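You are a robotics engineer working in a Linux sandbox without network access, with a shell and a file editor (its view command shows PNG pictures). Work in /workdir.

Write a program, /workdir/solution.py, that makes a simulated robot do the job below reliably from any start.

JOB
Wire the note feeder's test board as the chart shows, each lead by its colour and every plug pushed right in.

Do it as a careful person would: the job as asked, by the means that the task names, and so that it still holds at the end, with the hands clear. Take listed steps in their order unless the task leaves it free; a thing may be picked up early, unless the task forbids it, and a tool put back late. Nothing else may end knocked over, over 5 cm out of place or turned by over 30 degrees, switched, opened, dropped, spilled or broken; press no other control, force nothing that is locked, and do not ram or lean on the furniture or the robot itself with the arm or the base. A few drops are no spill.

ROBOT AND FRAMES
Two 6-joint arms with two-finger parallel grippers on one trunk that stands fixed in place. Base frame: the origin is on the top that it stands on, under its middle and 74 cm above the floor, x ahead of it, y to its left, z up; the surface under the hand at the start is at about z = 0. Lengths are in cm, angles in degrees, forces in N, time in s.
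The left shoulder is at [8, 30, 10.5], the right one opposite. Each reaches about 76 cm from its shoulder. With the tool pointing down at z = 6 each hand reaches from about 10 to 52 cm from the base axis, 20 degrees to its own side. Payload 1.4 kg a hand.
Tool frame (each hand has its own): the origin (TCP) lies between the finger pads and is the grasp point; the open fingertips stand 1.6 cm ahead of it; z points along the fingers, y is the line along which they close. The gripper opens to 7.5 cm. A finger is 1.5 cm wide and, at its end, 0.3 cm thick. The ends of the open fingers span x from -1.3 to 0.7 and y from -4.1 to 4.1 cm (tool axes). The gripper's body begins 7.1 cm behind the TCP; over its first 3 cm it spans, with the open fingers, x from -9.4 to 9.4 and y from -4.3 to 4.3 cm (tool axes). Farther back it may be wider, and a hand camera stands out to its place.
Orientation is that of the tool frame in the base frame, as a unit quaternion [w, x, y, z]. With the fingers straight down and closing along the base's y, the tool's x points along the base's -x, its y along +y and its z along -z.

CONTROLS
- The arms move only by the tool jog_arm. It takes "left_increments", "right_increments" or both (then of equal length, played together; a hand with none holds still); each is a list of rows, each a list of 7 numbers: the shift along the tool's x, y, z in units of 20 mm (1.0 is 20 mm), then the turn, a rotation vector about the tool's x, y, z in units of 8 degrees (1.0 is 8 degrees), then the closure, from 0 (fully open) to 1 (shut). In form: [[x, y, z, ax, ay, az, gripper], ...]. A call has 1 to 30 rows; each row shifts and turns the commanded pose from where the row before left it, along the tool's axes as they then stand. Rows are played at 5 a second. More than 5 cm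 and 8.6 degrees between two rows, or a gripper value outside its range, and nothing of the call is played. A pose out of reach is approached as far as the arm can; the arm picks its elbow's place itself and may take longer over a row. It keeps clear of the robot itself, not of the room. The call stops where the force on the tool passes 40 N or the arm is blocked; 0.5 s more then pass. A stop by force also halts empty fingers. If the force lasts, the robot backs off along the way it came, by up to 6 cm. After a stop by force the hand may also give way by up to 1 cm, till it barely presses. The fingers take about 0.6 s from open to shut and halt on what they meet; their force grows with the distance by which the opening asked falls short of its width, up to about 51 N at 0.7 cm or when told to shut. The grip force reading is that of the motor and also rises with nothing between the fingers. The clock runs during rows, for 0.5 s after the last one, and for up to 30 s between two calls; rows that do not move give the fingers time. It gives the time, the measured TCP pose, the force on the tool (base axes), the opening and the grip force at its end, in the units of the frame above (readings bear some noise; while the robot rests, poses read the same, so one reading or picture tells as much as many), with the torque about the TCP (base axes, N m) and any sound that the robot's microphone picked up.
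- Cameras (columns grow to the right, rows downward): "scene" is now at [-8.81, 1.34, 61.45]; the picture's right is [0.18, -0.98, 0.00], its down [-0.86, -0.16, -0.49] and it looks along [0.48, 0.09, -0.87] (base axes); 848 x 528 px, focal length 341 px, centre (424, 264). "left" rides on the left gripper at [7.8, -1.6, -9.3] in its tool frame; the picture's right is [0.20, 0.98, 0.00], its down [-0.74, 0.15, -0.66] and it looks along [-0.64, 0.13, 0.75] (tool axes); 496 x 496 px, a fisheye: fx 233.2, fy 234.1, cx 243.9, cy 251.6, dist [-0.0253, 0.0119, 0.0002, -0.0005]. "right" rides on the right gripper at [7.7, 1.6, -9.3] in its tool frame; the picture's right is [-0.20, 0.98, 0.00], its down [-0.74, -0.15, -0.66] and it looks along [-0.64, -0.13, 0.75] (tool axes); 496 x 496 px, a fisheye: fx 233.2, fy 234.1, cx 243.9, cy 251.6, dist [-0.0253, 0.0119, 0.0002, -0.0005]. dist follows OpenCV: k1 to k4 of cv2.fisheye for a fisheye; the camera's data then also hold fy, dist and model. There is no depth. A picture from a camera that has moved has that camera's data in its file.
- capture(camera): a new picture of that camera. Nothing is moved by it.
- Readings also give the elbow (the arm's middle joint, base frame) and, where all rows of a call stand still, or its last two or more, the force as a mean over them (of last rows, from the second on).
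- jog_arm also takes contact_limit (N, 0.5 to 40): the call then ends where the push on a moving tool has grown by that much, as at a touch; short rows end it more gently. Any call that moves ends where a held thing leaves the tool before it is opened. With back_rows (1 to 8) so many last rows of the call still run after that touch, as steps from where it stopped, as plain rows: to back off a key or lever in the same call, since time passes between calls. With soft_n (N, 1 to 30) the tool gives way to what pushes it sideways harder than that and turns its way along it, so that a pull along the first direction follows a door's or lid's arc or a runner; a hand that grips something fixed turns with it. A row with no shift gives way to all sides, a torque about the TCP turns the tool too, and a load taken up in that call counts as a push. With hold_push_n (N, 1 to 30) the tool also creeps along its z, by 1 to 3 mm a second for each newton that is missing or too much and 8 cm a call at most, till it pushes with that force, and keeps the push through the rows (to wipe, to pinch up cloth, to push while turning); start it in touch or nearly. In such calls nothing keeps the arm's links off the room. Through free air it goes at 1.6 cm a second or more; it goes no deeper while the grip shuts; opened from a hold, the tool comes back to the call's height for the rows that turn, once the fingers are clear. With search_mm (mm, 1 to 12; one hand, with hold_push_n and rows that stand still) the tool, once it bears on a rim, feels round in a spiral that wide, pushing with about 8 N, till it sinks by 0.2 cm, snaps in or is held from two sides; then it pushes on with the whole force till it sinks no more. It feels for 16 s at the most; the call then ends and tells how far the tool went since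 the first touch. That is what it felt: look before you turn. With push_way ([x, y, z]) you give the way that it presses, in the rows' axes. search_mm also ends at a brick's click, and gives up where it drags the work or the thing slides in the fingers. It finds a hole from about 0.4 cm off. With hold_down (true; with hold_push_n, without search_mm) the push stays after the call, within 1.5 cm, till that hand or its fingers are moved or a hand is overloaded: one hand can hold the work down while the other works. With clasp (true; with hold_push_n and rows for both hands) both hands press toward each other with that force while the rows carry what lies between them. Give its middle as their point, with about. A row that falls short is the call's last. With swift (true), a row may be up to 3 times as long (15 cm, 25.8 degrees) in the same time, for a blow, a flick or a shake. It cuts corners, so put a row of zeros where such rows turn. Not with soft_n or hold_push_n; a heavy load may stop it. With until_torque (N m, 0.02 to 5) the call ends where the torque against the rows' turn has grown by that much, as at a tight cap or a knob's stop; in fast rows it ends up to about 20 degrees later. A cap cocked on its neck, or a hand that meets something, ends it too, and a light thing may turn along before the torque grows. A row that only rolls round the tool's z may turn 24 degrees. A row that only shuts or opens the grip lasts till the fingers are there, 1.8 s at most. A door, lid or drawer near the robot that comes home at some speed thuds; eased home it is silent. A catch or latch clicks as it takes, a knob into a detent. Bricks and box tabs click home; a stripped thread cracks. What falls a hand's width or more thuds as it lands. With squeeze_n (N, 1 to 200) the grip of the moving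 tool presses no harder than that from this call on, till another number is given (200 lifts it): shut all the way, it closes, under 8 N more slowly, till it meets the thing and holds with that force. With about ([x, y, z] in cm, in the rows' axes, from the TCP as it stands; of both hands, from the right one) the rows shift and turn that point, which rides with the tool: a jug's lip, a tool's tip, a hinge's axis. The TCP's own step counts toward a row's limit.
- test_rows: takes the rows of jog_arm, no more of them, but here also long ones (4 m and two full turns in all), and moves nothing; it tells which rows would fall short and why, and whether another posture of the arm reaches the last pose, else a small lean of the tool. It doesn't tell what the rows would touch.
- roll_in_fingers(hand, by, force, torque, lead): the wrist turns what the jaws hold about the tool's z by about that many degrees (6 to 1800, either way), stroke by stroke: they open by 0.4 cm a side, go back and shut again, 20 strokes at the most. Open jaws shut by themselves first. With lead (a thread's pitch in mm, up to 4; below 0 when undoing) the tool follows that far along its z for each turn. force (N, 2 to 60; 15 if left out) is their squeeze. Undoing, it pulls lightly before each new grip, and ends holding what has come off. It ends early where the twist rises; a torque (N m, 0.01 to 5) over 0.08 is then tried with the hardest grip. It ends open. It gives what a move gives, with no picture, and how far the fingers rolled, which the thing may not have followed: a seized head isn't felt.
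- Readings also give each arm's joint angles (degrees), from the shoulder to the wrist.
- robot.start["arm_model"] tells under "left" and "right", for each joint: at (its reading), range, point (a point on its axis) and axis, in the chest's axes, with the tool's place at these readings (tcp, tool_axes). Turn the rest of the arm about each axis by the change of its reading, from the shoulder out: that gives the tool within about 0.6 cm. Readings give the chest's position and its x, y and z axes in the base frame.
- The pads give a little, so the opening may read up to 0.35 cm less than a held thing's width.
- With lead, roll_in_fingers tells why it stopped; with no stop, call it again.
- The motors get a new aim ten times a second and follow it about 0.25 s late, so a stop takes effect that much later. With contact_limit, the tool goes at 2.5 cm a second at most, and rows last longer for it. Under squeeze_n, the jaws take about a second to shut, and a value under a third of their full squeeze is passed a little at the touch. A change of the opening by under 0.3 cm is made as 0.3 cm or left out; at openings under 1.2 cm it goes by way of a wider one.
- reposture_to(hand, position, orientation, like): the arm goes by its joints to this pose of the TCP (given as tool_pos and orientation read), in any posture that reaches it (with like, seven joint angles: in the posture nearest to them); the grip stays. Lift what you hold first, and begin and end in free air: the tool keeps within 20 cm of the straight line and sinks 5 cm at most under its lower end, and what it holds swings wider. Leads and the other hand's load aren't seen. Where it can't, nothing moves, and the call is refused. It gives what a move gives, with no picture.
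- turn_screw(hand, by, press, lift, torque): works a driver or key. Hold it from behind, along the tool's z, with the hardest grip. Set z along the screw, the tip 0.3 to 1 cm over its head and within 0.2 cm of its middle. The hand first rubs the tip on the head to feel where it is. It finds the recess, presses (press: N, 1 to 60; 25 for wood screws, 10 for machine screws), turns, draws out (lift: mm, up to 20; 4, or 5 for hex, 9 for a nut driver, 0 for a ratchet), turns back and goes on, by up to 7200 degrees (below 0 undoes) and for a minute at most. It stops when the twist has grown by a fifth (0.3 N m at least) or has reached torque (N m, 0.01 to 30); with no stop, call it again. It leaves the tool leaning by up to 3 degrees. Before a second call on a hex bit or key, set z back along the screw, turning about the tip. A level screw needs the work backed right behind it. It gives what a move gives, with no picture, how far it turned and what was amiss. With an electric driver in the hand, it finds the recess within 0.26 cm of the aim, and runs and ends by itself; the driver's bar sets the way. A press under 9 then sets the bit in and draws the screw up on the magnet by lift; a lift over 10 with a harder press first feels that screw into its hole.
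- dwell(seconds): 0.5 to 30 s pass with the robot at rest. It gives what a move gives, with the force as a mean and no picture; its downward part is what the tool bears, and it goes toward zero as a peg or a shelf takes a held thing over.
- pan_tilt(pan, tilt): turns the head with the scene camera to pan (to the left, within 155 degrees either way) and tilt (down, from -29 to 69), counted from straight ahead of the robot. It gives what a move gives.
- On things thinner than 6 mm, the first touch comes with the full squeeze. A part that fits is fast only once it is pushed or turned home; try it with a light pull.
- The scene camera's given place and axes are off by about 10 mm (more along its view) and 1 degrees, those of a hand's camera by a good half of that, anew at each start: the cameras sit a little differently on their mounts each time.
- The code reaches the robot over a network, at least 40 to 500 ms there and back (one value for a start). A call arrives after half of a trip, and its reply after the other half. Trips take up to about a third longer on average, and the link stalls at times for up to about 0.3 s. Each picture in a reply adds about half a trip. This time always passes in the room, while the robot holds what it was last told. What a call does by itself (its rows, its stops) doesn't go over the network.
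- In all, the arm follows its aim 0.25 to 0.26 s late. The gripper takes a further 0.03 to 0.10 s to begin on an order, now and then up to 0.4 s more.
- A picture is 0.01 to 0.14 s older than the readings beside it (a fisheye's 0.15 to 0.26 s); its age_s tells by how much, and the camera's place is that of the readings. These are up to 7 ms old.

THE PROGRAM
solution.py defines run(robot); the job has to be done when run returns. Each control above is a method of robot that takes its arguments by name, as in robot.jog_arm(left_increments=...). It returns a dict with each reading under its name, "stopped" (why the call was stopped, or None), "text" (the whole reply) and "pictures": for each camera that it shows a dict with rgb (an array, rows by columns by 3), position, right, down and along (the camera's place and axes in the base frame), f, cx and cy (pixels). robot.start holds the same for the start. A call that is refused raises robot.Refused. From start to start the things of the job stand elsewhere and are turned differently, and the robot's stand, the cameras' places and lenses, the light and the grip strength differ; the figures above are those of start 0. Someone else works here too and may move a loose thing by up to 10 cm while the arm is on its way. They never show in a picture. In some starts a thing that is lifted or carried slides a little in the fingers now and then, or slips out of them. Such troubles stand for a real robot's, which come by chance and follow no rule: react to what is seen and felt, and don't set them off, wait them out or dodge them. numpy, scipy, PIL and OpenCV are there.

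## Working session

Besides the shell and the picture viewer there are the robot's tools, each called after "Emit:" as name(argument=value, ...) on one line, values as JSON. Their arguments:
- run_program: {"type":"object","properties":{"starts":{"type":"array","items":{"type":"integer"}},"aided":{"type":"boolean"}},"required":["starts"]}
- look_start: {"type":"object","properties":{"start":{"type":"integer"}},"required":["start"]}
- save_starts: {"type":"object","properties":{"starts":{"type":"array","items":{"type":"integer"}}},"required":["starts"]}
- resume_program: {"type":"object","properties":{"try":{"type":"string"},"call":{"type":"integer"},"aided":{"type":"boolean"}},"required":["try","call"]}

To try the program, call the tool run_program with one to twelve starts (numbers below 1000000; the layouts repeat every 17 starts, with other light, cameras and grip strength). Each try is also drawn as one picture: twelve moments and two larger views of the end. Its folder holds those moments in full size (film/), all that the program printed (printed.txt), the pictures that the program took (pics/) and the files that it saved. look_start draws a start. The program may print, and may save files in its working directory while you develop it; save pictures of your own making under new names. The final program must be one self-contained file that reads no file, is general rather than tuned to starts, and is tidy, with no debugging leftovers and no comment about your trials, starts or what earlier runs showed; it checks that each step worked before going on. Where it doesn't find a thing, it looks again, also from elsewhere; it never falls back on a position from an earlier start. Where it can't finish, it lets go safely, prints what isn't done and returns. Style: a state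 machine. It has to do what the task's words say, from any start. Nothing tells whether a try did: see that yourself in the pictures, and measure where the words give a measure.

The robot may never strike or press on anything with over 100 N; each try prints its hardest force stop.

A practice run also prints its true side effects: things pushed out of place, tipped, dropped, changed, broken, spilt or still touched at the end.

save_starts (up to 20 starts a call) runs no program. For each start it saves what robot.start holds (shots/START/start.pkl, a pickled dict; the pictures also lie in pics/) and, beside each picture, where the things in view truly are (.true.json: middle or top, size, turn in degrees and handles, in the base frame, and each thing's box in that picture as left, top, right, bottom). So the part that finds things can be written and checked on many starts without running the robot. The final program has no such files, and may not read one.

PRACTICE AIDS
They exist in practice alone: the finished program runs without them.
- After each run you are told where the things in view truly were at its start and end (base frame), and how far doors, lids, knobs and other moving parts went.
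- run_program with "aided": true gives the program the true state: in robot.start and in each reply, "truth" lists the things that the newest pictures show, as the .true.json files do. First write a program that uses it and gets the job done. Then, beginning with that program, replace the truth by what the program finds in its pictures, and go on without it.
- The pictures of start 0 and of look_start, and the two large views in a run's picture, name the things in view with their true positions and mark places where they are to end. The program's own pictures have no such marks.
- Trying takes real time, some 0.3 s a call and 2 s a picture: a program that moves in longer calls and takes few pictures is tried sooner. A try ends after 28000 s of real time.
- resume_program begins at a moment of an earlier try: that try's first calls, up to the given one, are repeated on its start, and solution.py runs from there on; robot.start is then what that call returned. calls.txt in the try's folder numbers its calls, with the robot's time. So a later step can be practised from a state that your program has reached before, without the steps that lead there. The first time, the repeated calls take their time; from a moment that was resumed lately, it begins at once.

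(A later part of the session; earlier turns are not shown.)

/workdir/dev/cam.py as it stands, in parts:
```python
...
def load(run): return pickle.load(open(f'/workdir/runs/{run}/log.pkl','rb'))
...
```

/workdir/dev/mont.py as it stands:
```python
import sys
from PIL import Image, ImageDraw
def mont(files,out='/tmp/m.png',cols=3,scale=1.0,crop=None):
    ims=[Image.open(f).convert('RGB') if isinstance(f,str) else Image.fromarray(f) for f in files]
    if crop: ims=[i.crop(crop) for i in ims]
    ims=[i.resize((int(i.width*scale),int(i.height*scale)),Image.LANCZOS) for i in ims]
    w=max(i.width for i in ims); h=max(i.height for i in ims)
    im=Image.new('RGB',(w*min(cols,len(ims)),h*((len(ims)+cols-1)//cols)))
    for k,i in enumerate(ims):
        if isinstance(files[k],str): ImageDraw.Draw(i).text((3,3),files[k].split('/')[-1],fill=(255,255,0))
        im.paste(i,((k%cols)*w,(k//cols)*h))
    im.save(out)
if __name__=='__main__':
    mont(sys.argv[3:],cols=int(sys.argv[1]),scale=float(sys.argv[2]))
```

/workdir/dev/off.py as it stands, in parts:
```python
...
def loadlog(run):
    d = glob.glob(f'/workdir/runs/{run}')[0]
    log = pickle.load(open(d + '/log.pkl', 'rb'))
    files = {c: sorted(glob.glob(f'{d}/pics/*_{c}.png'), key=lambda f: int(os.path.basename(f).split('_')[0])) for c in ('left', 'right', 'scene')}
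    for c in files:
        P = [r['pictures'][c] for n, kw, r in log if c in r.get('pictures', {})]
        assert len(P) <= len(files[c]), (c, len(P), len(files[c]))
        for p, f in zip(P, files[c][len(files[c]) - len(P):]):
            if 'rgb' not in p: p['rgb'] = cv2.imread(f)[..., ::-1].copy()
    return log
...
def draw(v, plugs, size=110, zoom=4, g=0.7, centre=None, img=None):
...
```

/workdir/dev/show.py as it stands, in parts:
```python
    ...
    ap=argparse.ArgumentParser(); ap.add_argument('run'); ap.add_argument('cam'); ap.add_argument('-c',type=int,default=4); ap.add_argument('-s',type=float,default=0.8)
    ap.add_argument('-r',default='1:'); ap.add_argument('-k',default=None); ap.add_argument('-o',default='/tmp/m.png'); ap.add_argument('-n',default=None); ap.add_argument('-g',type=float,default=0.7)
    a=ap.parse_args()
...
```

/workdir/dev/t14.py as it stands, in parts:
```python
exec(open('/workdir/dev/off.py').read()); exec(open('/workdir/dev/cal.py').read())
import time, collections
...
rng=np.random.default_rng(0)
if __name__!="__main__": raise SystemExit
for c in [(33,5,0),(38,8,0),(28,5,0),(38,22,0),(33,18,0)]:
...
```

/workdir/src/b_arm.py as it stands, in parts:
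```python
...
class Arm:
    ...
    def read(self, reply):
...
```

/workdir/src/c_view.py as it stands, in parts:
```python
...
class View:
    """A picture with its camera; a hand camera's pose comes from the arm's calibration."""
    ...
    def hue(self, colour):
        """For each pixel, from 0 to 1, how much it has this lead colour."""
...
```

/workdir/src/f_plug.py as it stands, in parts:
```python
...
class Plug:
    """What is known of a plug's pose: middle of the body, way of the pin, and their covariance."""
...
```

```bash
cd /workdir; grep -v settle runs/020_start8/notes.txt | cut -c1-200
```

```text
STATE survey None None call 0 t 0.0
STATE calibrate None None call 4 t 7.3
  calibrated left 14 88 0.53 [-0.55  0.4   0.97 -0.05  0.03  0.9  -0.   -0.34  0.17  1.26  3.3  -3.   -0.   -0.   -0.12  0.07 -0.5  -0.    0.18  0.02 -0.02 -0.07  0.09]
  calibrated right 12 94 0.69 [-0.96  0.23  0.7  -0.08 -0.26  0.42  1.13  0.34  0.26 -0.22  0.4   3.17  0.51  0.46  0.27  0.34 -0.66  0.05  0.24 -0.2  -0.03  0.3  -0.17]
STATE plan None None call 57 t 129.1
    observe 60 black 0.46 [-0.1   0.08 -0.05] [2.99 6.73 0.35]
    observe 60 black 0.42 [ 0.1  -0.02  0.  ] [ 5.76 12.94 -2.  ]
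    observe 60 black 0.45 [ 0.    0.03 -0.02] [3.08 6.91 0.38]
    observe 60 black 0.18 [-0.01  0.03 -0.08] [  0.   -16.3  -16.94]
    observe 60 black 0.19 [-0.03  0.22  0.03] [ 0.    0.97 -5.1 ]
    observe 60 black 0.06 [ 0.05  0.06 -0.03] [3.66 1.48 2.37]
    observe 60 black 0.11 [ 0.37 -0.01 -0.01] [ 0.73  1.37 -1.02]
    observe 60 black 0.03 [-0.05  0.24  0.06] [-1.38 -4.82 -3.75]
    observe 60 black 0.08 [-0.15  0.04 -0.04] [-8.79 -0.31 -2.91]
    observe 60 black 0.08 [ 0.18 -0.01 -0.04] [-12.75 -20.4  -15.98]
    observe 60 black 0.1 [-0.04 -0.07 -0.05] [1.39 3.83 3.15]
    observe 60 black 0.11 [-0.12  0.02  0.01] [ 0.7  -2.43 -7.4 ]
    observe 60 red 0.82 [0.09 0.02 0.  ] [-3.6  25.63  3.55]
    observe 60 red 0.82 [-0.02 -0.02  0.12] [-0.    0.97  3.65]
    observe 60 red 0.82 [0.44 0.12 0.16] [-0.    1.51  3.66]
    observe 60 red 0.06 [-0.28  0.06 -0.03] [0.63 9.   4.05]
    observe 60 red 0.04 [-0.2  -0.32 -0.05] [-0.51 -3.65 -8.98]
    observe 60 red 0.05 [ 0.24 -0.29 -0.05] [-0.8   3.76  7.01]
    observe 60 red 0.04 [-0.07 -0.35 -0.04] [-0.49 -3.5  -8.66]
    observe 60 red 0.04 [ 0.5   0.15 -0.06] [1.08 5.09 1.55]
    observe 60 red 0.02 [-0.14  0.44  0.01] [-2.15 -7.49 10.61]
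    observe 60 red 0.03 [ 0.25 -0.1  -0.06] [  0.   -14.03   0.2 ]
    observe 60 red 0.12 [-0.01 -0.08 -0.03] [-0.93  1.28  1.05]
    observe 60 yellow 0.65 [ 0.05 -0.02 -0.  ] [-0.    2.01  1.33]
    observe 60 yellow 0.68 [-0.06  0.04  0.04] [-0.36  2.59 -1.2 ]
    observe 60 yellow 0.69 [0.46 0.08 0.13] [-0.16  1.11 -1.99]
  look_over left [32.43 -0.03  0.  ] {'black': [(array([48.1, -4.2,  0.6]), 0.46), (array([46.5, -7.8,  0.6]), 0.42)], 'red': [(array([36.8,  8.2,  0.6]), 0.82), (array([36.9,  4.3,  0.6]), 0.82)], 'y
    observe 62 black 0.39 [ 0.   -0.13  0.01] [ 4.26  0.45 -6.32]
    observe 62 black 0.18 [ 0.02  0.04 -0.11] [-4.79  0.5   4.35]
    observe 62 black 0.22 [ 0.08  0.01 -0.1 ] [13.24 -1.39 -3.27]
    observe 62 black 0.07 [-0.26 -0.19  0.08] [-2.66  9.27  3.94]
    observe 62 black 0.12 [ 0.11 -0.08 -0.01] [ 0.31 -4.38 -0.19]
    observe 62 red 0.27 [-0.19 -0.37  0.1 ] [-5.43 -2.19 -9.48]
    observe 62 blue 0.74 [-0.01 -0.09  0.08] [6.61 2.67 0.09]
    observe 62 blue 0.74 [ 0.   -0.13  0.07] [ 6.99  2.82 -1.36]
    observe 62 blue 0.74 [-0.17  0.32  0.19] [8.1  3.27 0.56]
    observe 62 blue 0.74 [-0.11  0.28  0.18] [ 8.09  3.27 -1.11]
    observe 62 blue 0.07 [ 0.13  0.08 -0.03] [-8.01 -2.6  -2.57]
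    observe 62 blue 0.16 [ 0.27 -0.03 -0.01] [-4.41 12.12  0.69]
    observe 62 blue 0.05 [0.4  0.25 0.02] [  1.36   0.34 -11.81]
    observe 62 blue 0.06 [-0.26  0.47 -0.05] [ 4.78  0.17 -7.  ]
    observe 62 blue 0.07 [ 0.3   0.11 -0.01] [-0.84 -0.09 -6.24]
    observe 62 blue 0.02 [-0.06  0.6  -0.02] [-3.48 -2.35  5.06]
    observe 62 blue 0.06 [-0.49 -0.03 -0.08] [  4.83   0.85 -12.93]
    observe 62 blue 0.08 [0.27 0.07 0.01] [ 3.04  1.23 -4.39]
    observe 62 blue 0.02 [0.31 0.44 0.03] [ 0.76  0.37 10.09]
    observe 62 blue 0.07 [ 0.28 -0.21 -0.04] [-3.88 -0.68  4.2 ]
    observe 62 yellow 0.11 [-0.04  0.08  0.01] [0.33 2.38 6.56]
    observe 62 yellow 0.1 [-0.05  0.16  0.08] [ 0.64 -2.23  2.59]
  look_over left [42.97 59.25  0.  ] {'black': [(array([50. , 49.2,  0.6]), 0.39)], 'red': [(array([36. , 38.4,  3.4]), 0.27)], 'blue': [(array([45.5, 70.8,  0.6]), 0.74), (array([41.7, 69.6,  0.6]), 
  plan ['yellow', 'yellow', 'red', 'black', 'black', 'blue', 'red', 'blue']
STATE find None None call 62 t 153.9
    observe 64 black 0.43 [ 0.08 -0.01  0.01] [-0.86 -1.92  0.28]
    observe 64 black 0.36 [ 0.02  0.1  -0.02] [ 4.63 10.41 -0.82]
    observe 64 black 0.26 [-0.19 -0.01 -0.04] [ -2.14 -30.59 -14.58]
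    observe 64 black 0.32 [ 0.05 -0.05  0.  ] [ 1.61 -4.42 -3.19]
    observe 64 black 0.07 [ 0.02  0.05 -0.04] [0.05 0.35 1.71]
    observe 64 black 0.18 [ 0.01 -0.06  0.01] [ 0.19 -0.65  0.28]
    observe 64 black 0.07 [0.09 0.04 0.03] [8.72 2.83 5.82]
    observe 64 black 0.14 [-0.29  0.1   0.07] [ 2.96  4.74 -1.42]
    observe 64 black 0.1 [-0.08 -0.08 -0.02] [-0.09 -0.3  -5.59]
    observe 64 black 0.16 [ 0.21  0.13 -0.04] [-0.6  -8.58 -4.7 ]
    observe 64 black 0.09 [ 0.01 -0.22  0.01] [-2.37 -6.5   2.73]
    observe 64 red 0.86 [-0.08 -0.02  0.02] [-0.    3.06  1.92]
    observe 64 red 0.83 [0.07 0.   0.02] [-0.73  5.2  -3.31]
    observe 64 red 0.07 [ 0.07  0.08 -0.  ] [ 0.53 -2.47 -2.17]
    observe 64 red 0.07 [ 0.11 -0.26 -0.05] [-0.14 -1.96  7.06]
    observe 64 red 0.06 [ 0.32 -0.33 -0.07] [-0.96 -6.8  -9.78]
    observe 64 red 0.05 [ 0.13  0.32 -0.01] [-0.32  1.53 -8.26]
    observe 64 red 0.05 [-0.08 -0.   -0.03] [-1.67 -5.83  0.55]
    observe 64 yellow 0.54 [ 0.11  0.01 -0.03] [ 0.   -1.06  3.96]
    observe 64 yellow 0.64 [-0.02  0.01  0.04] [-0.72  5.1  -1.79]
  look_over left [37.12  0.22  0.  ] {'black': [(array([46.3, -7.8,  0.6]), 0.43), (array([48.1, -4.2,  0.6]), 0.36)], 'red': [(array([36.8,  8.2,  0.6]), 0.86), (array([36.9,  4.3,  0.6]), 0.83)], 'y
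STATE pick yellow None call 64 t 162.7
  pick left [37.08 -2.51  0.6 ] [ 1.    0.07 -0.  ] -1 0.25
    observe 66 yellow 0.52 [-0.21 -0.08  0.07] [ 0.34 -5.46 -3.29]
    belief [37.   -2.58  0.59] [ 1.    0.03 -0.02] truth [ 0.04  0.04 -0.01]
    observe 68 yellow 0.48 [-0.    0.03 -0.  ] [ 0.06 -2.28 -0.37]
    belief [37.01 -2.55  0.6 ] [1.   0.02 0.  ] truth [0.02 0.05 0.  ]
    down [0.06 0.03 0.2 ] [ 2.8 -2.7  5.9]
    observe 77 yellow 0.5 [ 0.08 -0.09 -0.19] [ 0.04 -1.09 -3.82]
    load [-0.84 -0.05  1.17] 179.02 -0.04 width 1.08
STATE present yellow None call 77 t 184.4
  station [32.81  3.58 20.12] -103.28 [-0.66  0.16  0.73] [ 0.   -0.08  0.06 -0.17 -0.24]
STATE clamp yellow None call 78 t 190.1
    observe 80 yellow 0.65 [ 0.05 -0.18 -0.17] [-1.84  0.37 -5.84]
    load [-0.93 -0.05  1.22] -179.47 -0.04 width 1.08
    left belief [32.88  3.31 19.98] [-0.25 -0.97  0.01] truth [-0.05  0.09 -0.02]
    observe 85 yellow 0.0 [0. 0. 0.] [0. 0. 0.]
    right belief [32.88  3.31 19.98] [-0.25 -0.97  0.01]
    observe 87 yellow 0.18 [-0.11  0.03  0.1 ] [ 0.52 -0.13  0.47]
    right belief [32.88  3.31 19.98] [-0.25 -0.97  0.01]
    clamped 0.19 [ 0.1 -0.5  0.2] [ 1.3 -2.7  0.6]
STATE regrasp yellow None call 94 t 215.4
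    observe 98 yellow 0.64 [ 0.26 -0.05 -0.32] [-6.28  1.61 -4.13]
    belief [32.85  3.33 20.  ] [-0.25 -0.97  0.02] truth [-0.08  0.16  0.  ] pads -0.0
    observe 100 yellow 0.78 [ 0.05 -0.01 -0.14] [ 0.94 -0.18  2.54]
    belief [32.88  3.35 19.89] [-0.22 -0.98  0.01] truth [-0.1  0.2 -0.1] pads -0.03
    observe 103 yellow 0.8 [ 0.05 -0.23 -0.08] [ 1.7  -0.37  0.91]
    belief [32.86  3.29 19.94] [-0.22 -0.98  0.  ] truth [-0.04  0.18 -0.16] pads -0.04
    observe 115 yellow 0.76 [ 0.1  -0.03 -0.18] [-4.49  0.97 -3.77]
    load [0.24 0.01 1.3 ] 62.14 0.0 width 1.12
STATE approach yellow None call 115 t 252.6
  approach 205.32 [  6.67 -16.07 117.94  63.69  61.69 -57.34]
STATE insert yellow BUTTON IN call 116 t 258.7
    observe 118 yellow 0.78 [ 0.09 -0.24 -0.08] [ 2.51 -0.31 -0.  ]
    load [ 0.18 -0.01  1.32] 61.46 0.01 width 1.12
    hole [ 0.05 -0.04 -0.  ]
    over [ 0.07 -0.06  0.55] truth (array([0.05, 0.02, 3.9 ]), 3)
    peck 0 depth 0.06 [-0.12 -0.04 -0.05] [-1.6  1.   8.9] truth (array([0.81, 0.4 , 0.  ]), 2)
    observe 121 yellow 0.67 [ 0.11 -0.18 -0.11] [-0.49 -2.01  0.  ]
    seen offset [0.83 0.45 0.  ] True [0.2  0.   1.26]
    over [-0.04  0.05  0.27] truth (array([0.81, 0.4 , 0.  ]), 2)
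    peck 1 depth 0.11 [-0.04  0.18 -0.1 ] [-1.8  1.3 15.2] truth (array([-0.15, -0.  ,  0.  ]), 3)
    observe 129 yellow 0.7 [ 0.11 -0.18 -0.11] [2.77 0.66 0.  ]
    seen offset [-0.16 -0.04  0.  ] True [0.28 0.   1.1 ]
    over [ 0.09 -0.05  0.35] truth (array([-0.15, -0.  ,  0.  ]), 3)
    peck 2 depth 0.03 [-0.12  0.1  -0.01] [-2.7  1.3 15.7] truth (array([ 0.07, -0.18,  0.  ]), 3)
    observe 137 yellow 0.71 [ 0.13 -0.28 -0.18] [1.39 0.61 0.  ]
    seen offset [-0.01 -0.16  0.  ] True [ 0.31 -0.    1.08]
    over [-0.27  0.01  0.12] truth (array([ 0.07, -0.18,  0.  ]), 3)
    peck 3 depth 0.02 [-0.28  0.09 -0.01] [-1.9  0.9 16.7] truth (array([-0.03, -0.19,  0.  ]), 4)
    observe 145 yellow 0.7 [ 0.14 -0.28 -0.16] [ 3.82  1.87 -0.02]
    seen offset [-0.12 -0.26 -0.  ] True [ 0.34 -0.01  1.05]
    over [0.14 0.04 0.35] truth (array([-0.03, -0.19,  0.  ]), 4)
    peck 4 depth 0.68 [ 0.1   0.1  -0.68] [-0.6 -0.3 10.1] truth (array([ 0.04,  0.12, -0.8 ]), 3)
STATE seat yellow BUTTON IN call 153 t 317.8
    push 8 True [-0.02 -0.01 -0.86] [ 0.  0. -1.] [-2.2 -0.2 12.8]
    push 11 True [-0.03 -0.01 -0.91] [ 0.  0. -1.] [-1.  -0.6 16.4]
    push 14 True [-0.06  0.03 -1.06] [ 0.  0. -1.] [ 0.5 -0.1 18.6]
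    push 17 True [-0.1   0.05 -1.42] [-0.01  0.01 -1.  ] [-0.8  0.8 20.9]
    push 20 True [-0.29  0.07 -1.67] [-0.01  0.01 -1.  ] [-1.6  0.3 21.9]
    push 23 True [-0.32  0.16 -1.71] [-0.01  0.01 -1.  ] [-1.6 -0.8 24.3]
    push 26 True [-0.44  0.19 -1.89] [-0.01  0.01 -1.  ] [-2.7  1.1 25.5]
    push 29 True [-0.45  0.25 -1.95] [-0.02  0.01 -1.  ] [-1.4 -0.4 26.9]
    truth (array([ 0.04,  0.12, -1.4 ]), 2)
    eased [-0.05 -0.04 -1.34] [-0.4  1.1  5.8]
    released (array([ 0.05,  0.02, -1.4 ]), 1)
STATE find yellow BUTTON IN call 166 t 340.0
    observe 168 black 0.6 [-0.13  0.02 -0.02] [-1.64 -3.68 -0.31]
    observe 168 black 0.53 [-0.06  0.11 -0.01] [-0.44 -0.98 -1.32]
    observe 168 black 0.6 [ 0.2  -0.1   0.05] [-1.53 -3.44 -0.31]
    observe 168 black 0.53 [ 0.02 -0.05  0.01] [-0.53 -1.18 -1.54]
    observe 168 black 0.15 [ 0.08 -0.01 -0.03] [2.5  3.45 3.31]
    observe 168 black 0.19 [0.02 0.15 0.  ] [ 1.61 -1.67 -2.28]
    observe 168 black 0.18 [-0.12  0.37 -0.01] [-2.33 -5.24  5.71]
    observe 168 black 0.19 [-0.22 -0.14 -0.01] [-1.32 -3.62  3.89]
    observe 168 black 0.08 [-0.12 -0.25 -0.  ] [-1.04 -3.64 -7.16]
    observe 168 red 0.72 [ 0.06 -0.01 -0.03] [ 0.   -2.95 -1.18]
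    observe 168 red 0.85 [ 0.03 -0.03  0.05] [ 0.   -5.73 -0.24]
    observe 168 red 0.85 [0.22 0.02 0.07] [ 0.   -5.7  -0.27]
    observe 168 red 0.36 [ 0.11  0.16 -0.06] [ 0.36 -5.16 -4.26]
    observe 168 red 0.05 [-0.15  0.21 -0.01] [-0.19  2.78 -0.78]
    observe 168 red 0.03 [0.1  0.47 0.05] [ -0.4    5.77 -10.42]
    observe 168 red 0.14 [-0.01  0.13 -0.01] [ 2.05  3.86 -1.06]
    observe 168 red 0.13 [-0.18  0.12  0.02] [-7.91 -3.86 -2.19]
    observe 168 red 0.04 [ 0.2   0.18 -0.01] [ 0.   -6.17 -2.78]
    observe 168 red 0.03 [0.1  0.45 0.01] [ -0.41   5.86 -10.54]
    observe 168 red 0.25 [ 0.05  0.21 -0.01] [-0.26 -3.73 -4.6 ]
    observe 168 yellow 0.73 [-0.03 -0.   -0.02] [-1.   -0.18 -0.88]
    observe 168 yellow 0.74 [ 0.13 -0.43 -0.05] [-4.61 -0.81 -1.7 ]
    observe 168 yellow 0.12 [-0.04  0.09 -0.03] [9.55 1.68 0.9 ]
    observe 168 yellow 0.31 [-0.01  0.26  0.  ] [-22.95  -2.41  -4.53]
  look_over left [37.   2.9  0. ] {'black': [(array([47.9, -4.2,  0.6]), 0.6), (array([46.3, -7.8,  0.6]), 0.53)], 'red': [(array([36.8,  4.4,  0.6]), 0.85), (array([36.2,  8.1,  0.6]), 0.72)], 'yello
STATE pick yellow BUTTON IN call 168 t 347.6
  pick left [38.85  2.53  0.6 ] [ 0.16 -0.99  0.  ] -1 -0.04
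    observe 170 yellow 0.6 [ 0.07 -0.17  0.11] [9.8  1.61 1.94]
    belief [38.92  2.41  0.61] [ 0.19 -0.98 -0.07] truth [ 0.02  0.19 -0.4 ]
    observe 173 yellow 0.61 [-0.   -0.1  -0.05] [5.   0.93 0.21]
    belief [38.9   2.38  0.6 ] [ 0.18 -0.98 -0.11] truth [ 0.05  0.17 -0.42]
    down [ 0.07 -0.03 -0.09] [ 3.3 -4.   2.2]
    observe 179 yellow 0.33 [ 0.04  0.01 -0.05] [13.68  2.6  -0.31]
    load [-0.78  0.02  0.81] 165.76 -0.0 width 1.08
STATE present yellow BUTTON IN call 179 t 367.0
  station [31.36 13.13 19.35] -92.83 [-0.7   0.03  0.71] [ 0.03  0.36  0.18 -0.22 -0.08]
STATE clamp yellow BUTTON IN call 180 t 372.2
    observe 182 yellow 0.25 [ 0.01 -0.05 -0.  ] [ 1.18 -0.06 -1.07]
    observe 182 yellow 0.26 [ 0.05 -0.15 -0.04] [ 1.   -0.05 -1.8 ]
SETBACK the yellow plug is not seen in the left hand
STATE recover yellow BUTTON IN call 182 t 373.7
```

```bash
cd /workdir; grep -l search_mm dev/*.py; grep -n "search_mm\|hold_push" dev/*.py | cut -c1-260 | head -20; for r in runs/0{0,1}*; do echo $r $(grep -c -i 'search\|spiral' $r/calls.txt $r/printed.txt 2>/dev/null | tr '\n' ' ' | sed 's#runs/[^/]*/##g'); done | head -30
```

```text
dev/e11.py
dev/e11.py:15:        r=b.call('jog_arm',left_increments=[[0,0,0,0,0,0,1]]*3,hold_push_n=8,search_mm=5,push_way=[float(x) for x in D])
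runs/002_start2 calls.txt:0 printed.txt:0
runs/003_start2 calls.txt:0 printed.txt:0
runs/004_start2 calls.txt:0 printed.txt:0
runs/005_start2 calls.txt:0 printed.txt:0
runs/006_start2 calls.txt:0 printed.txt:0
runs/007_start2 calls.txt:0 printed.txt:0
runs/008_start2 calls.txt:0 printed.txt:0
runs/009_start2 calls.txt:0 printed.txt:0
runs/010_start2 calls.txt:0 printed.txt:0
runs/011_start2 calls.txt:0 printed.txt:0
runs/012_start2 calls.txt:0 printed.txt:0
runs/013_start2 calls.txt:0 printed.txt:0
runs/014_start2 calls.txt:0 printed.txt:0
runs/015_start2 calls.txt:0 printed.txt:0
runs/016_start2 calls.txt:0 printed.txt:0
runs/017_start2 calls.txt:0 printed.txt:0
runs/018_start12 calls.txt:0 printed.txt:0
runs/018_start2 calls.txt:0 printed.txt:0
runs/018_start5 calls.txt:0 printed.txt:0
runs/018_start8 calls.txt:0 printed.txt:0
runs/019_start0 calls.txt:0 printed.txt:0
runs/019_start12 calls.txt:0 printed.txt:0
runs/019_start2 calls.txt:0 printed.txt:0
runs/019_start5 calls.txt:0 printed.txt:0
runs/019_start7 calls.txt:0 printed.txt:0
runs/019_start8 calls.txt:0 printed.txt:0
```

```bash
cd /workdir/dev; cat > fits.py <<'EOF'
"""fits.py run tags... : draw kept fits (green seen, magenta belief)"""
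exec(open('/workdir/dev/off.py').read())
import zlib
def fitviews(run):
    log=loadlog(run); F=pickle.load(open(glob.glob(f'/workdir/runs/{run}')[0]+'/fits.pkl','rb')); out=[]
    for tag,colour,p,R,bc,ba,bd,sc,sa,vis in F:
        pics=log[tag][2]['pictures']; pic=list(pics.values())[0]; v=View(pic); v.p,v.R=p,R; v.tag=tag
        b=Plug(bc,ba); b.doubt=bd; vis=np.unpackbits(np.frombuffer(zlib.decompress(vis),np.uint8))[:v.rgb.shape[0]*v.rgb.shape[1]].reshape(v.rgb.shape[:2]).astype(np.float32)
        out.append((v,colour,b,Plug(sc,sa),vis,log[tag][2].get('truth')))
    return out
if __name__=='__main__':
    import argparse
    ap=argparse.ArgumentParser(); ap.add_argument('run'); ap.add_argument('tags'); ap.add_argument('-c',type=int,default=4); ap.add_argument('-z',type=int,default=4); ap.add_argument('-s',type=int,default=100); ap.add_argument('-u',action='store_true'); ap.add_argument('-g',type=float,default=0.7)
    a=ap.parse_args(); tags=eval('['+a.tags+']'); ims=[]; done=set()
    for v,colour,b,s,vis,_ in fitviews(a.run):
        if v.tag in tags and v.tag not in done:
            done.add(v.tag)
            im=draw(v,[s,b],a.s,a.z,g=a.g,img=v.hue(colour)*(0.4+0.6*vis) if a.u else None); cv2.putText(im,str(v.tag),(4,16),0,0.6,(255,255,0),1); ims.append(im)
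    mont(ims,cols=a.c,scale=1,out='/tmp/m.png')
EOF
python3 fits.py 020_start0 83,86,110,117,120,128,144,167
```

```text
(no output)
```

View /tmp/m.png

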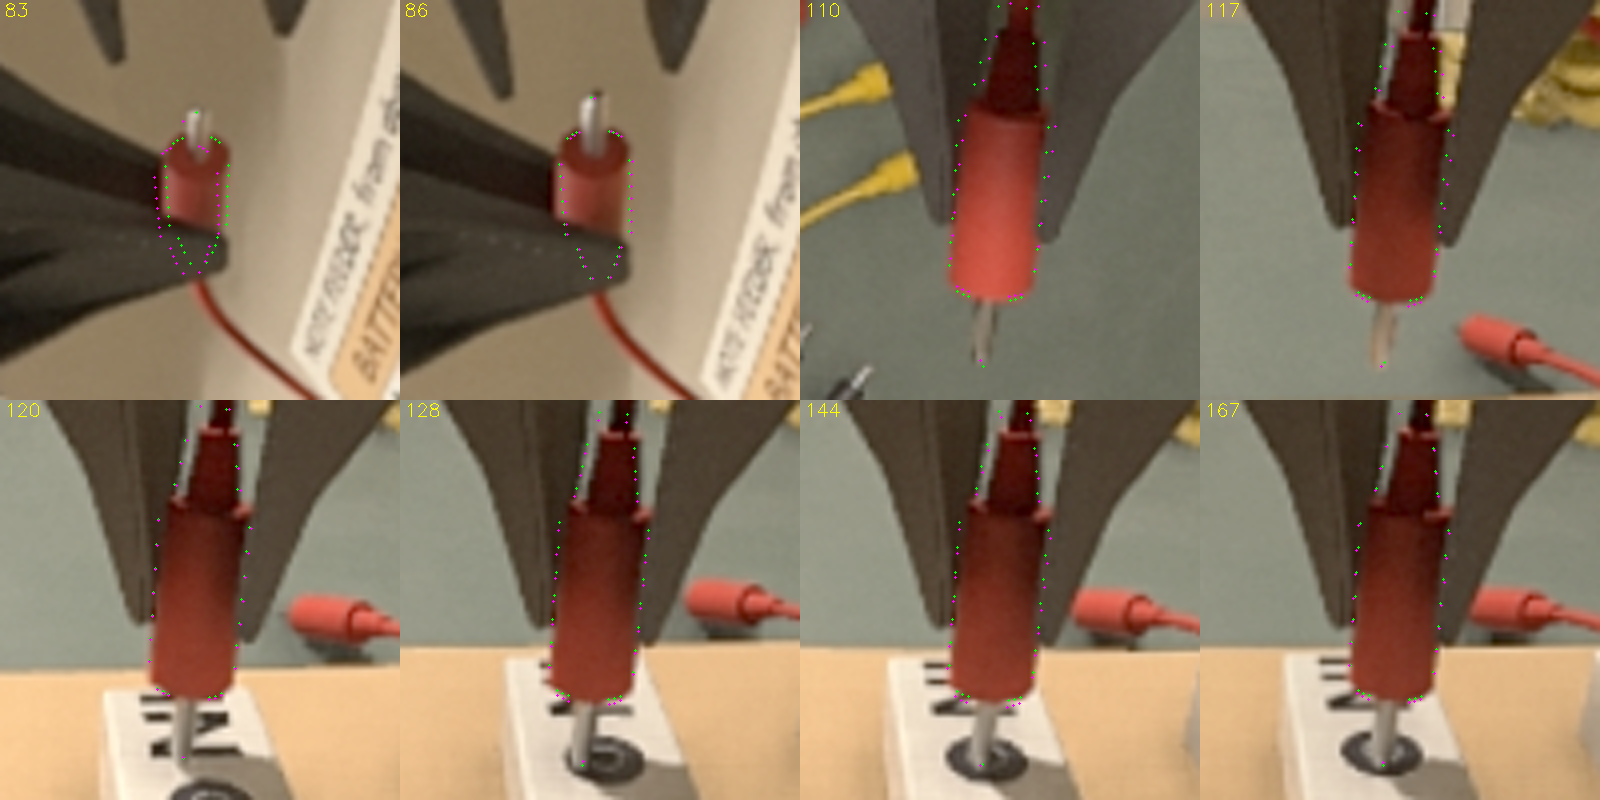

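```bash
cd /workdir; cat dev/e11.py; for r in 012 013 014 015 016 017; do echo == $r; tail -n 22 runs/${r}_start2/printed.txt | cut -c1-330; done
```

```text
def run(robot):
  A=35
  R=ins(-10,A,1)
  b=resumed(robot,(sock(9,-3,15)-R@TIP,R),((42,-17,7),pick(110,30,-1)))
  try:
    C=np.array([-0.3,0.1,1.06]); D=np.array([math.cos(math.radians(34)),0,math.sin(math.radians(34))]); TP=C+3.3*D
    mvp(b,sock(11,-3,9),ins(-72,34,1),pt=TP)
    h=az(-72); s=az(18)
    for tilt,off in ((0,0.25*s),(0,-0.3*h),(0,0.3*h),(5,-0.3*s),(-5,0.4*s)):
        R=ins(-72,34+tilt,1); T=sock(11,-3,4.3)+off
        mvp(b,T+[0,0,1],R,pt=TP)
        mvp(b,T,R,pt=TP,fine=3)
        t,Rt=here(b); print('TRIAL',tilt,off.round(2),'tip',(t+Rt@TP-sock(11,-3)).round(2))
        p,R=b.cmd['left']
        r=b.call('jog_arm',left_increments=[[0,0,0,0,0,0,1]]*3,hold_push_n=8,search_mm=5,push_way=[float(x) for x in D])
        print([l for l in r['text'].split('\n') if not l.startswith(('left_','right_','chest','head'))])
        t,Rq=here(b); print('      tip',(t+Rq@TP-sock(11,-3)).round(2),b.last['left_force'])
        inhand(b,b.cap('left'))
        b.cmd['left']=b.pose('left'); p,R=b.cmd['left']
        goq(b,'left',solve(b,'left',p+[0,0,4.5],R),quiet=True,step=0.5)
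        t,Rq=here(b); print('      out',(t+Rq@TP-sock(11,-3)).round(2),b.last['left_force'])
        inhand(b,b.cap('left'))
  finally:
    b.save()
== 012
   inhand [-0.38  0.18  0.98] [26.3, 21.6, 5.8] tilt 1 other [([35.7, 3.4, 0.9], 77)]
go left t=67.9 to [25.94 22.89  5.17] err [-0.13 -0.15  1.86] rot [-1.5  0.9  1.3] F [-8.1, 12.0, 20.4] w 1.12 q [-14.5, -22.9, 0.0, 145.5, 50.0, 31.2, -79.6] stop None

   inhand [-0.45  0.17  0.96] [26.3, 21.6, 5.8] tilt 1 other [([35.7, 3.4, 0.9], 77)]
go left t=69.5 to [25.94 22.89  4.67] err [-0.13 -0.13  2.31] rot [-2.2  0.8  1.8] F [-11.4, 11.4, 25.0] w 1.12 q [-15.0, -22.8, 0.0, 145.9, 49.6, 30.5, -79.7] stop None

   inhand [-0.49  0.15  0.95] [26.3, 21.6, 5.8] tilt 1 other [([35.7, 3.4, 0.9], 77)]
go left t=71.1 to [25.94 22.89  4.17] err [-0.11 -0.17  2.77] rot [-2.6  0.8  1.8] F [-13.8, 15.2, 27.2] w 1.12 q [-15.2, -22.7, 0.0, 146.2, 49.2, 30.0, -79.7] stop None

   inhand [-0.49  0.15  0.89] [26.3, 21.6, 5.8] tilt 0 other [([35.7, 3.4, 0.9], 77)]
[]
go left t=73.4 to [25.94 22.89  3.67] err [-0.11 -0.16  3.54] rot [-2.9  0.7  2.2] F [0.0, -0.8, 0.4] w 1.12 q [-15.6, -23.3, 0.0, 146.1, 49.7, 29.7, -79.5] stop stopped in row 1 (left hand): the force on the tool passed its limit at 44 N (the readings are from after the stop); the commanded pose is now the measured one

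   inhand [-0.26  0.15  1.04] [26.3, 21.6, 5.8] tilt 0 other [([35.7, 3.4, 0.9], 77)]
[]
go left t=76.4 to [25.94 22.89  3.17] err [-0.11 -0.18  4.02] rot [-4.5  0.9  2.8] F [0.2, -0.9, 0.3] w 1.12 q [-16.5, -22.5, 0.0, 146.4, 49.8, 28.3, -80.0] stop stopped in row 9 (left hand): the force on the tool passed its limit at 51 N (the readings are from after the stop); the commanded pose is now the measured one

   inhand [-0.24  0.15  1.01] [26.3, 21.6, 5.8] tilt 1 other [([35.7, 3.4, 0.9], 77)]
[]
go left t=79.4 to [25.94 22.89  2.67] err [-0.13 -0.2   4.5 ] rot [-5.3  1.1  3.2] F [-1.0, -0.1, 0.6] w 1.12 q [-16.9, -22.5, 0.0, 146.7, 49.5, 27.6, -79.7] stop stopped in row 9 (left hand): the force on the tool passed its limit at 47 N (the readings are from after the stop); the commanded pose is now the measured one

   inhand [-0.22  0.08  0.96] [26.2, 21.6, 5.8] tilt 2 other [([35.7, 3.4, 0.9], 77)]
== 013
TRIAL 10 [ 0. -0.  0.] tip [-0.06 -0.07  0.39]
      tip [-0.01 -0.08 -0.35] [-0.9, -1.3, 3.9]
      tip [-0.01 -0.07 -0.47] [-2.4, 1.7, 10.3]
   inhand [-0.22  0.09  0.97] [26.4, 21.2, 6.8] tilt 11 other [([35.7, 3.4, 0.9], 76)]
mv 70 [26.27 21.37  9.18] err [-0.21 -0.15 -0.35] [-0.3 -0.1  0. ] F [-2.3, 0.9, -1.7] w 1.12 59.8 None
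mv 74 [26.27 21.37  8.18] err [-0.08  0.05 -0.3 ] [0.1 0.5 0.2] F [1.1, 1.1, 0.2] w 1.12 60.1 None
TRIAL 20 [ 0. -0.  0.] tip [-0.11  0.05  0.1 ]
      tip [-0.01  0.36 -0.09] [0.5, -0.2, 5.4]
      tip [-0.    0.39 -0.13] [-0.5, 1.3, 9.9]
   inhand [-0.18  0.02  0.83] [26.5, 21.2, 7.1] tilt 21 other [([35.7, 3.4, 0.9], 76)]
mv 79 [26.57 20.44  8.99] err [-0.08 -0.17 -0.35] [-0.3 -0.2 -0.3] F [-2.6, 1.4, -2.9] w 1.12 60.5 None
mv 83 [26.57 20.44  7.99] err [ 0.02  0.04 -0.11] [ 0.3 -0.1  0.3] F [-2.1, 0.4, -0.8] w 1.12 60.3 None
TRIAL 35 [ 0. -0.  0.] tip [0.02 0.06 0.29]
      tip [-0.13  0.44 -0.09] [1.5, -2.5, 5.2]
      tip [-0.12  0.51 -0.12] [-0.8, -2.3, 8.4]
   inhand [-0.06  0.05  0.75] [26.6, 20.7, 6.8] tilt 36 other [([35.7, 3.2, 0.7], 87)]
mv 88 [26.47 20.73  8.99] err [ 0.22 -0.26 -0.17] [0.4 0.1 0.1] F [1.9, -1.2, 1.0] w 1.12 59.6 None
mv 92 [26.47 20.73  7.99] err [ 0.04 -0.03  0.09] [-0.5 -0.6  0. ] F [1.2, -0.9, 0.4] w 1.12 59.9 None
TRIAL 35 [-0.09  0.29 -0.  ] tip [-0.02  0.22  0.48]
      tip [-0.18  0.59 -0.09] [2.6, -1.4, 4.7]
      tip [-0.17  0.62 -0.09] [-0.1, -3.0, 6.8]
   inhand [-0.01  0.07  0.81] [26.5, 20.9, 6.8] tilt 34 other [([35.7, 3.2, 0.7], 87)]
== 014
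TRIAL 0 [ 0.09 -0.29  0.  ] tip [ 0.09 -0.26  0.06]
['time: 109.3', "left joints allow a turn about the tool's z of: [30.0, -230.0]", 'the left tool went since the first touch: [0.43, -0.24, -0.16]']
      tip [ 0.82 -0.86 -0.23] [-2.6, 5.8, 13.9]
   inhand [-0.47  0.07  1.05] [27.0, 21.1, 7.2] tilt 6 other [([35.7, 3.4, 0.9], 75)]
      out [ 0.52 -0.04  1.41] [0.2, 1.0, -2.4]
   inhand [-0.22  0.15  0.96] [26.8, 21.8, 8.7] tilt 1 other [([35.7, 3.4, 0.9], 75)]
mv 27 [25.68 22.21  9.02] err [ 0.19  0.56 -1.4 ] [ 4.8  0.3 -0.3] F [-1.4, 5.3, 9.2] w 1.12 59.9 None
mv 31 [25.68 22.21  8.02] err [-0.01 -0.04 -0.5 ] [ 0.1  0.4 -0.2] F [-1.2, -1.4, 1.9] w 1.12 60.3 None
TRIAL 5 [-0.29 -0.09 -0.  ] tip [-0.32 -0.13 -0.2 ]
['time: 136.6', "left joints allow a turn about the tool's z of: [30.0, -230.0]", 'the left tool went since the first touch: [0.11, 0.39, -0.74]']
      tip [-0.15  0.12 -1.23] [-2.9, -0.9, 9.8]
   inhand [-0.49 -0.06  1.12] [26.2, 21.6, 6.2] tilt 3 other [([35.7, 3.4, 0.9], 75)]
      out [-1.53  1.11 -0.2 ] [-1.8, -0.9, -11.2]
   inhand [-0.09  0.02  1.08] [25.0, 22.6, 6.9] tilt 6 other [([35.7, 3.4, 0.9], 75)]
mv 36 [26.15 23.03  8.84] err [-1.6   0.69 -2.15] [ 4.7  5.3 -1.3] F [-1.7, 0.3, -2.4] w 1.13 59.6 None
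mv 40 [26.15 23.03  7.84] err [-0.06  0.01 -1.01] [ 0.9  0.5 -0.4] F [1.2, 4.1, -8.7] w 1.12 59.9 None
TRIAL -5 [0.38 0.12 0.  ] tip [ 0.28  0.18 -0.73]
['time: 164.1', "left joints allow a turn about the tool's z of: [20.0, -230.0]", 'the left tool went since the first touch: [-0.63, -0.18, -0.33]']
      tip [ 0.66 -0.49 -1.09] [-9.8, 1.0, 10.5]
   inhand [-0.29  0.04  1.1 ] [26.7, 21.8, 6.1] tilt 3 other [([35.7, 3.4, 0.9], 75)]
      out [-0.22  0.52 -0.16] [-0.6, -0.6, -13.8]
   inhand [-0.12  0.03  1.17] [25.9, 22.5, 6.9] tilt 1 other [([35.7, 3.4, 0.9], 75)]
== 015
mv 21 [28.35 12.66  4.06] err [-0.01  0.08  0.01] [-0.1  0.   0.4] F [0.9, -1.4, 0.6] w 1.17 6.8 None
   inhand [-1.15 -0.    1.28] [28.2, 11.6, 2.8] tilt 55 other [([37.1, -3.5, 0.6], 90)]
mv 24 [28.26 13.17  4.07] err [ 0.   -0.13 -0.12] [0.4 0.3 0.1] F [0.4, -2.2, 0.3] w 1.17 7.0 None
   inhand [-1.16 -0.02  1.24] [28.1, 11.9, 2.7] tilt 55 other [([37.1, -3.5, 0.6], 90)]
mv 27 [28.29 13.41  4.19] err [ 0.01 -0.15 -0.31] [0.5 0.4 0.1] F [2.0, -2.3, -0.2] w 1.17 7.2 None
   inhand [-1.18 -0.06  1.27] [28.1, 12.1, 2.6] tilt 55 other [([37.1, -3.5, 0.6], 90)]
mv 30 [28.32 13.66  4.3 ] err [ 0.1  -0.2  -0.25] [0.2 0.2 0. ] F [2.1, -4.3, 1.3] w 1.15 6.8 None
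   inhand [-1.17  0.02  1.25] [28.3, 12.3, 2.8] tilt 55 other [([37.1, -3.5, 0.6], 90)]
mv 33 [28.36 13.92  4.37] err [ 0.11 -0.4  -0.2 ] [-0.   0.2 -0.1] F [3.0, -4.9, -0.1] w 1.15 6.2 None
   inhand [-1.23 -0.01  1.28] [28.3, 12.3, 2.9] tilt 53 other [([37.1, -3.5, 0.6], 90)]
mv 36 [28.39 14.18  4.42] err [ 0.08 -0.64 -0.24] [-0.3  0.1 -0.1] F [1.4, -3.9, 0.7] w 1.15 6.3 None
   inhand [-1.25 -0.01  1.19] [28.3, 12.3, 3.0] tilt 52 other [([37.1, -3.5, 0.6], 90)]
mv 39 [28.42 14.45  4.45] err [ 0.09 -0.84 -0.23] [-0.9  0.3 -0.3] F [1.5, -5.0, 0.4] w 1.15 6.2 None
   inhand [-1.3   0.06  1.24] [28.4, 12.3, 3.0] tilt 51 other [([37.1, -3.5, 0.6], 90)]
mv 42 [28.45 14.72  4.45] err [ 0.09 -1.06 -0.24] [-1.4  0.3 -0.3] F [1.3, -4.5, 1.1] w 1.15 5.9 None
   inhand [-1.24  0.02  1.24] [28.4, 12.4, 3.0] tilt 50 other [([37.1, -3.5, 0.6], 90)]
mv 45 [28.49 14.99  4.45] err [ 0.1  -1.21 -0.19] [-1.9  0.4 -0.3] F [0.3, -4.3, 0.5] w 1.15 5.3 None
   inhand [-1.36 -0.01  1.21] [28.4, 12.4, 3.1] tilt 48 other [([37.1, -3.5, 0.6], 90)]
grip 1 1.03 59.7
   inhand [-1.36  0.03  1.21] [28.4, 12.4, 3.1] tilt 48 other [([37.1, -3.5, 0.6], 90)]
mv 50 [28.19 12.55  7.8 ] err [-0.21 -0.09 -0.07] [-0.8  0.2 -0.1] F [-1.5, 1.8, -1.7] w 1.03 60.0 None
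   inhand [-1.13  0.17  1.25] [28.0, 11.3, 6.5] tilt 49 other [([37.1, -3.6, 0.6], 90)]
== 016
mv 33 [25.  4.  4.] err [-0.06  0.2  -0.19] [0.8 0.6 0.4] F [1.6, -3.5, 0.1] w 0.0 45.4 None
mv 34 [25.   4.   1.2] err [ 0.03 -0.01  0.61] [-0.7 -0.3  0.5] F [0.5, -0.6, 0.8] w 0.0 44.8 None
   LOOSE [31.3, 4.6, 0.7] yaw 62.0 tilt 87 [[26.3, 21.6, 5.8]]
grip 0.55 3.4 0.1
   LOOSE [31.3, 4.6, 0.7] yaw 62.0 tilt 88 [[26.3, 21.6, 5.8]]
mv 38 [25.  4.  9.] err [-0.    0.21 -0.77] [0.8 0.5 0.4] F [0.8, -0.1, -2.4] w 3.4 0.0 None
   LOOSE [31.3, 4.6, 0.7] yaw 62.0 tilt 88 [[26.3, 21.6, 5.8]]
pin yaw 152.0 placed -150
Traceback (most recent call last):
  File "solution.py", line 200, in run
    mv(b,P+[0,0,10],R,g=0.55); b.cap('left')
    ~~^^^^^^^^^^^^^^^^^^^^^^^
  File "solution.py", line 140, in mv
    q=true_ik(b,p,R); qc=q.copy()
  File "solution.py", line 135, in true_ik
    if q is None or b.chain['left'].margin(q-CAL['off']).min()<1.5: raise RuntimeError(f'unreachable {p} {None if q is None else np.degrees(q).round()}')
                                                                    ^^^^^^^^^^^^^^^^^^^^^^^^^^^^^^^^^^^^^^^^^^^^^^^^^^^^^^^^^^^^^^^^^^^^^^^^^^^^^^^^^^^^^
RuntimeError: unreachable [31.3  4.6 10. ] [  47.    9.  100.   71.   90. -161.]
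== 017
goq right t=5.1 to [29.5  -3.79 15.  ] err [ 0.47 -0.1  -0.15] dq [-0.3  0.3 -0.5  0.7  0.5 -0.4] F [1.8, -1.5, 2.8] w 2.21 stop None
mv 2 [34 12 12] err [ 0.24  0.05 -0.33] [ 0.6  0.7 -0.1] F [0.8, -0.2, -0.5] w 7.51 0.0 None
mv 4 [36.4   0.62  5.  ] err [ 0.11 -0.08  0.19] [-0.4 -0.4 -0.2] F [-1.6, 2.8, 0.3] w 2.95 0.0 None
mv 6 [36.4   0.62  2.5 ] err [ 0.08 -0.04  0.12] [-0.2 -0.3 -0.2] F [-0.1, 0.2, 1.7] w 2.95 0.1 None
mv 7 [36.4   0.62  0.7 ] err [ 0.14 -0.08  0.92] [-0.3 -0.2  0.1] F [1.4, -1.3, 4.7] w 2.95 0.0 None
grip 1 1.13 59.4
   inhand [-0.05  0.21  1.03] [36.6, 0.7, 0.6] tilt 90 other [([36.9, -3.4, 0.6], 90)]
mv 10 [36.4   0.62  6.  ] err [-0.03  0.04 -0.53] [0.2 0.5 0.2] F [-1.3, 1.4, -2.0] w 1.1 60.4 None
mv 12 [33.78  4.47 15.91] err [-0.    0.06 -0.07] [-0.1  0.1 -0.3] F [0.5, -0.6, -0.4] w 1.1 60.2 None
   inhand [0.24 0.07 0.95] [34.3, 4.5, 15.0] tilt 89 other [([36.0, -1.0, 0.8], 81)]
goq right t=25.4 to [31.05 -1.13 15.  ] err [-0.22 -0.25 -0.35] dq [-0.3 -0.6  0.7  0.9 -0.4 -0.3] F [-1.9, -2.4, 1.6] w 2.21 stop None
goq right t=27.6 to [31.8   0.17 15.  ] err [-0.27 -0.3  -0.38] dq [-0.3 -0.7  0.7  1.  -0.4 -0.3] F [-3.7, -1.9, 2.2] w 2.21 stop None
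goq right t=29.7 to [32.3   1.04 15.  ] err [-0.17 -0.29 -0.37] dq [-0.4 -0.5  0.6  0.8 -0.5 -0.3] F [-3.6, -2.7, 0.2] w 2.21 stop None
every row is in reach
```

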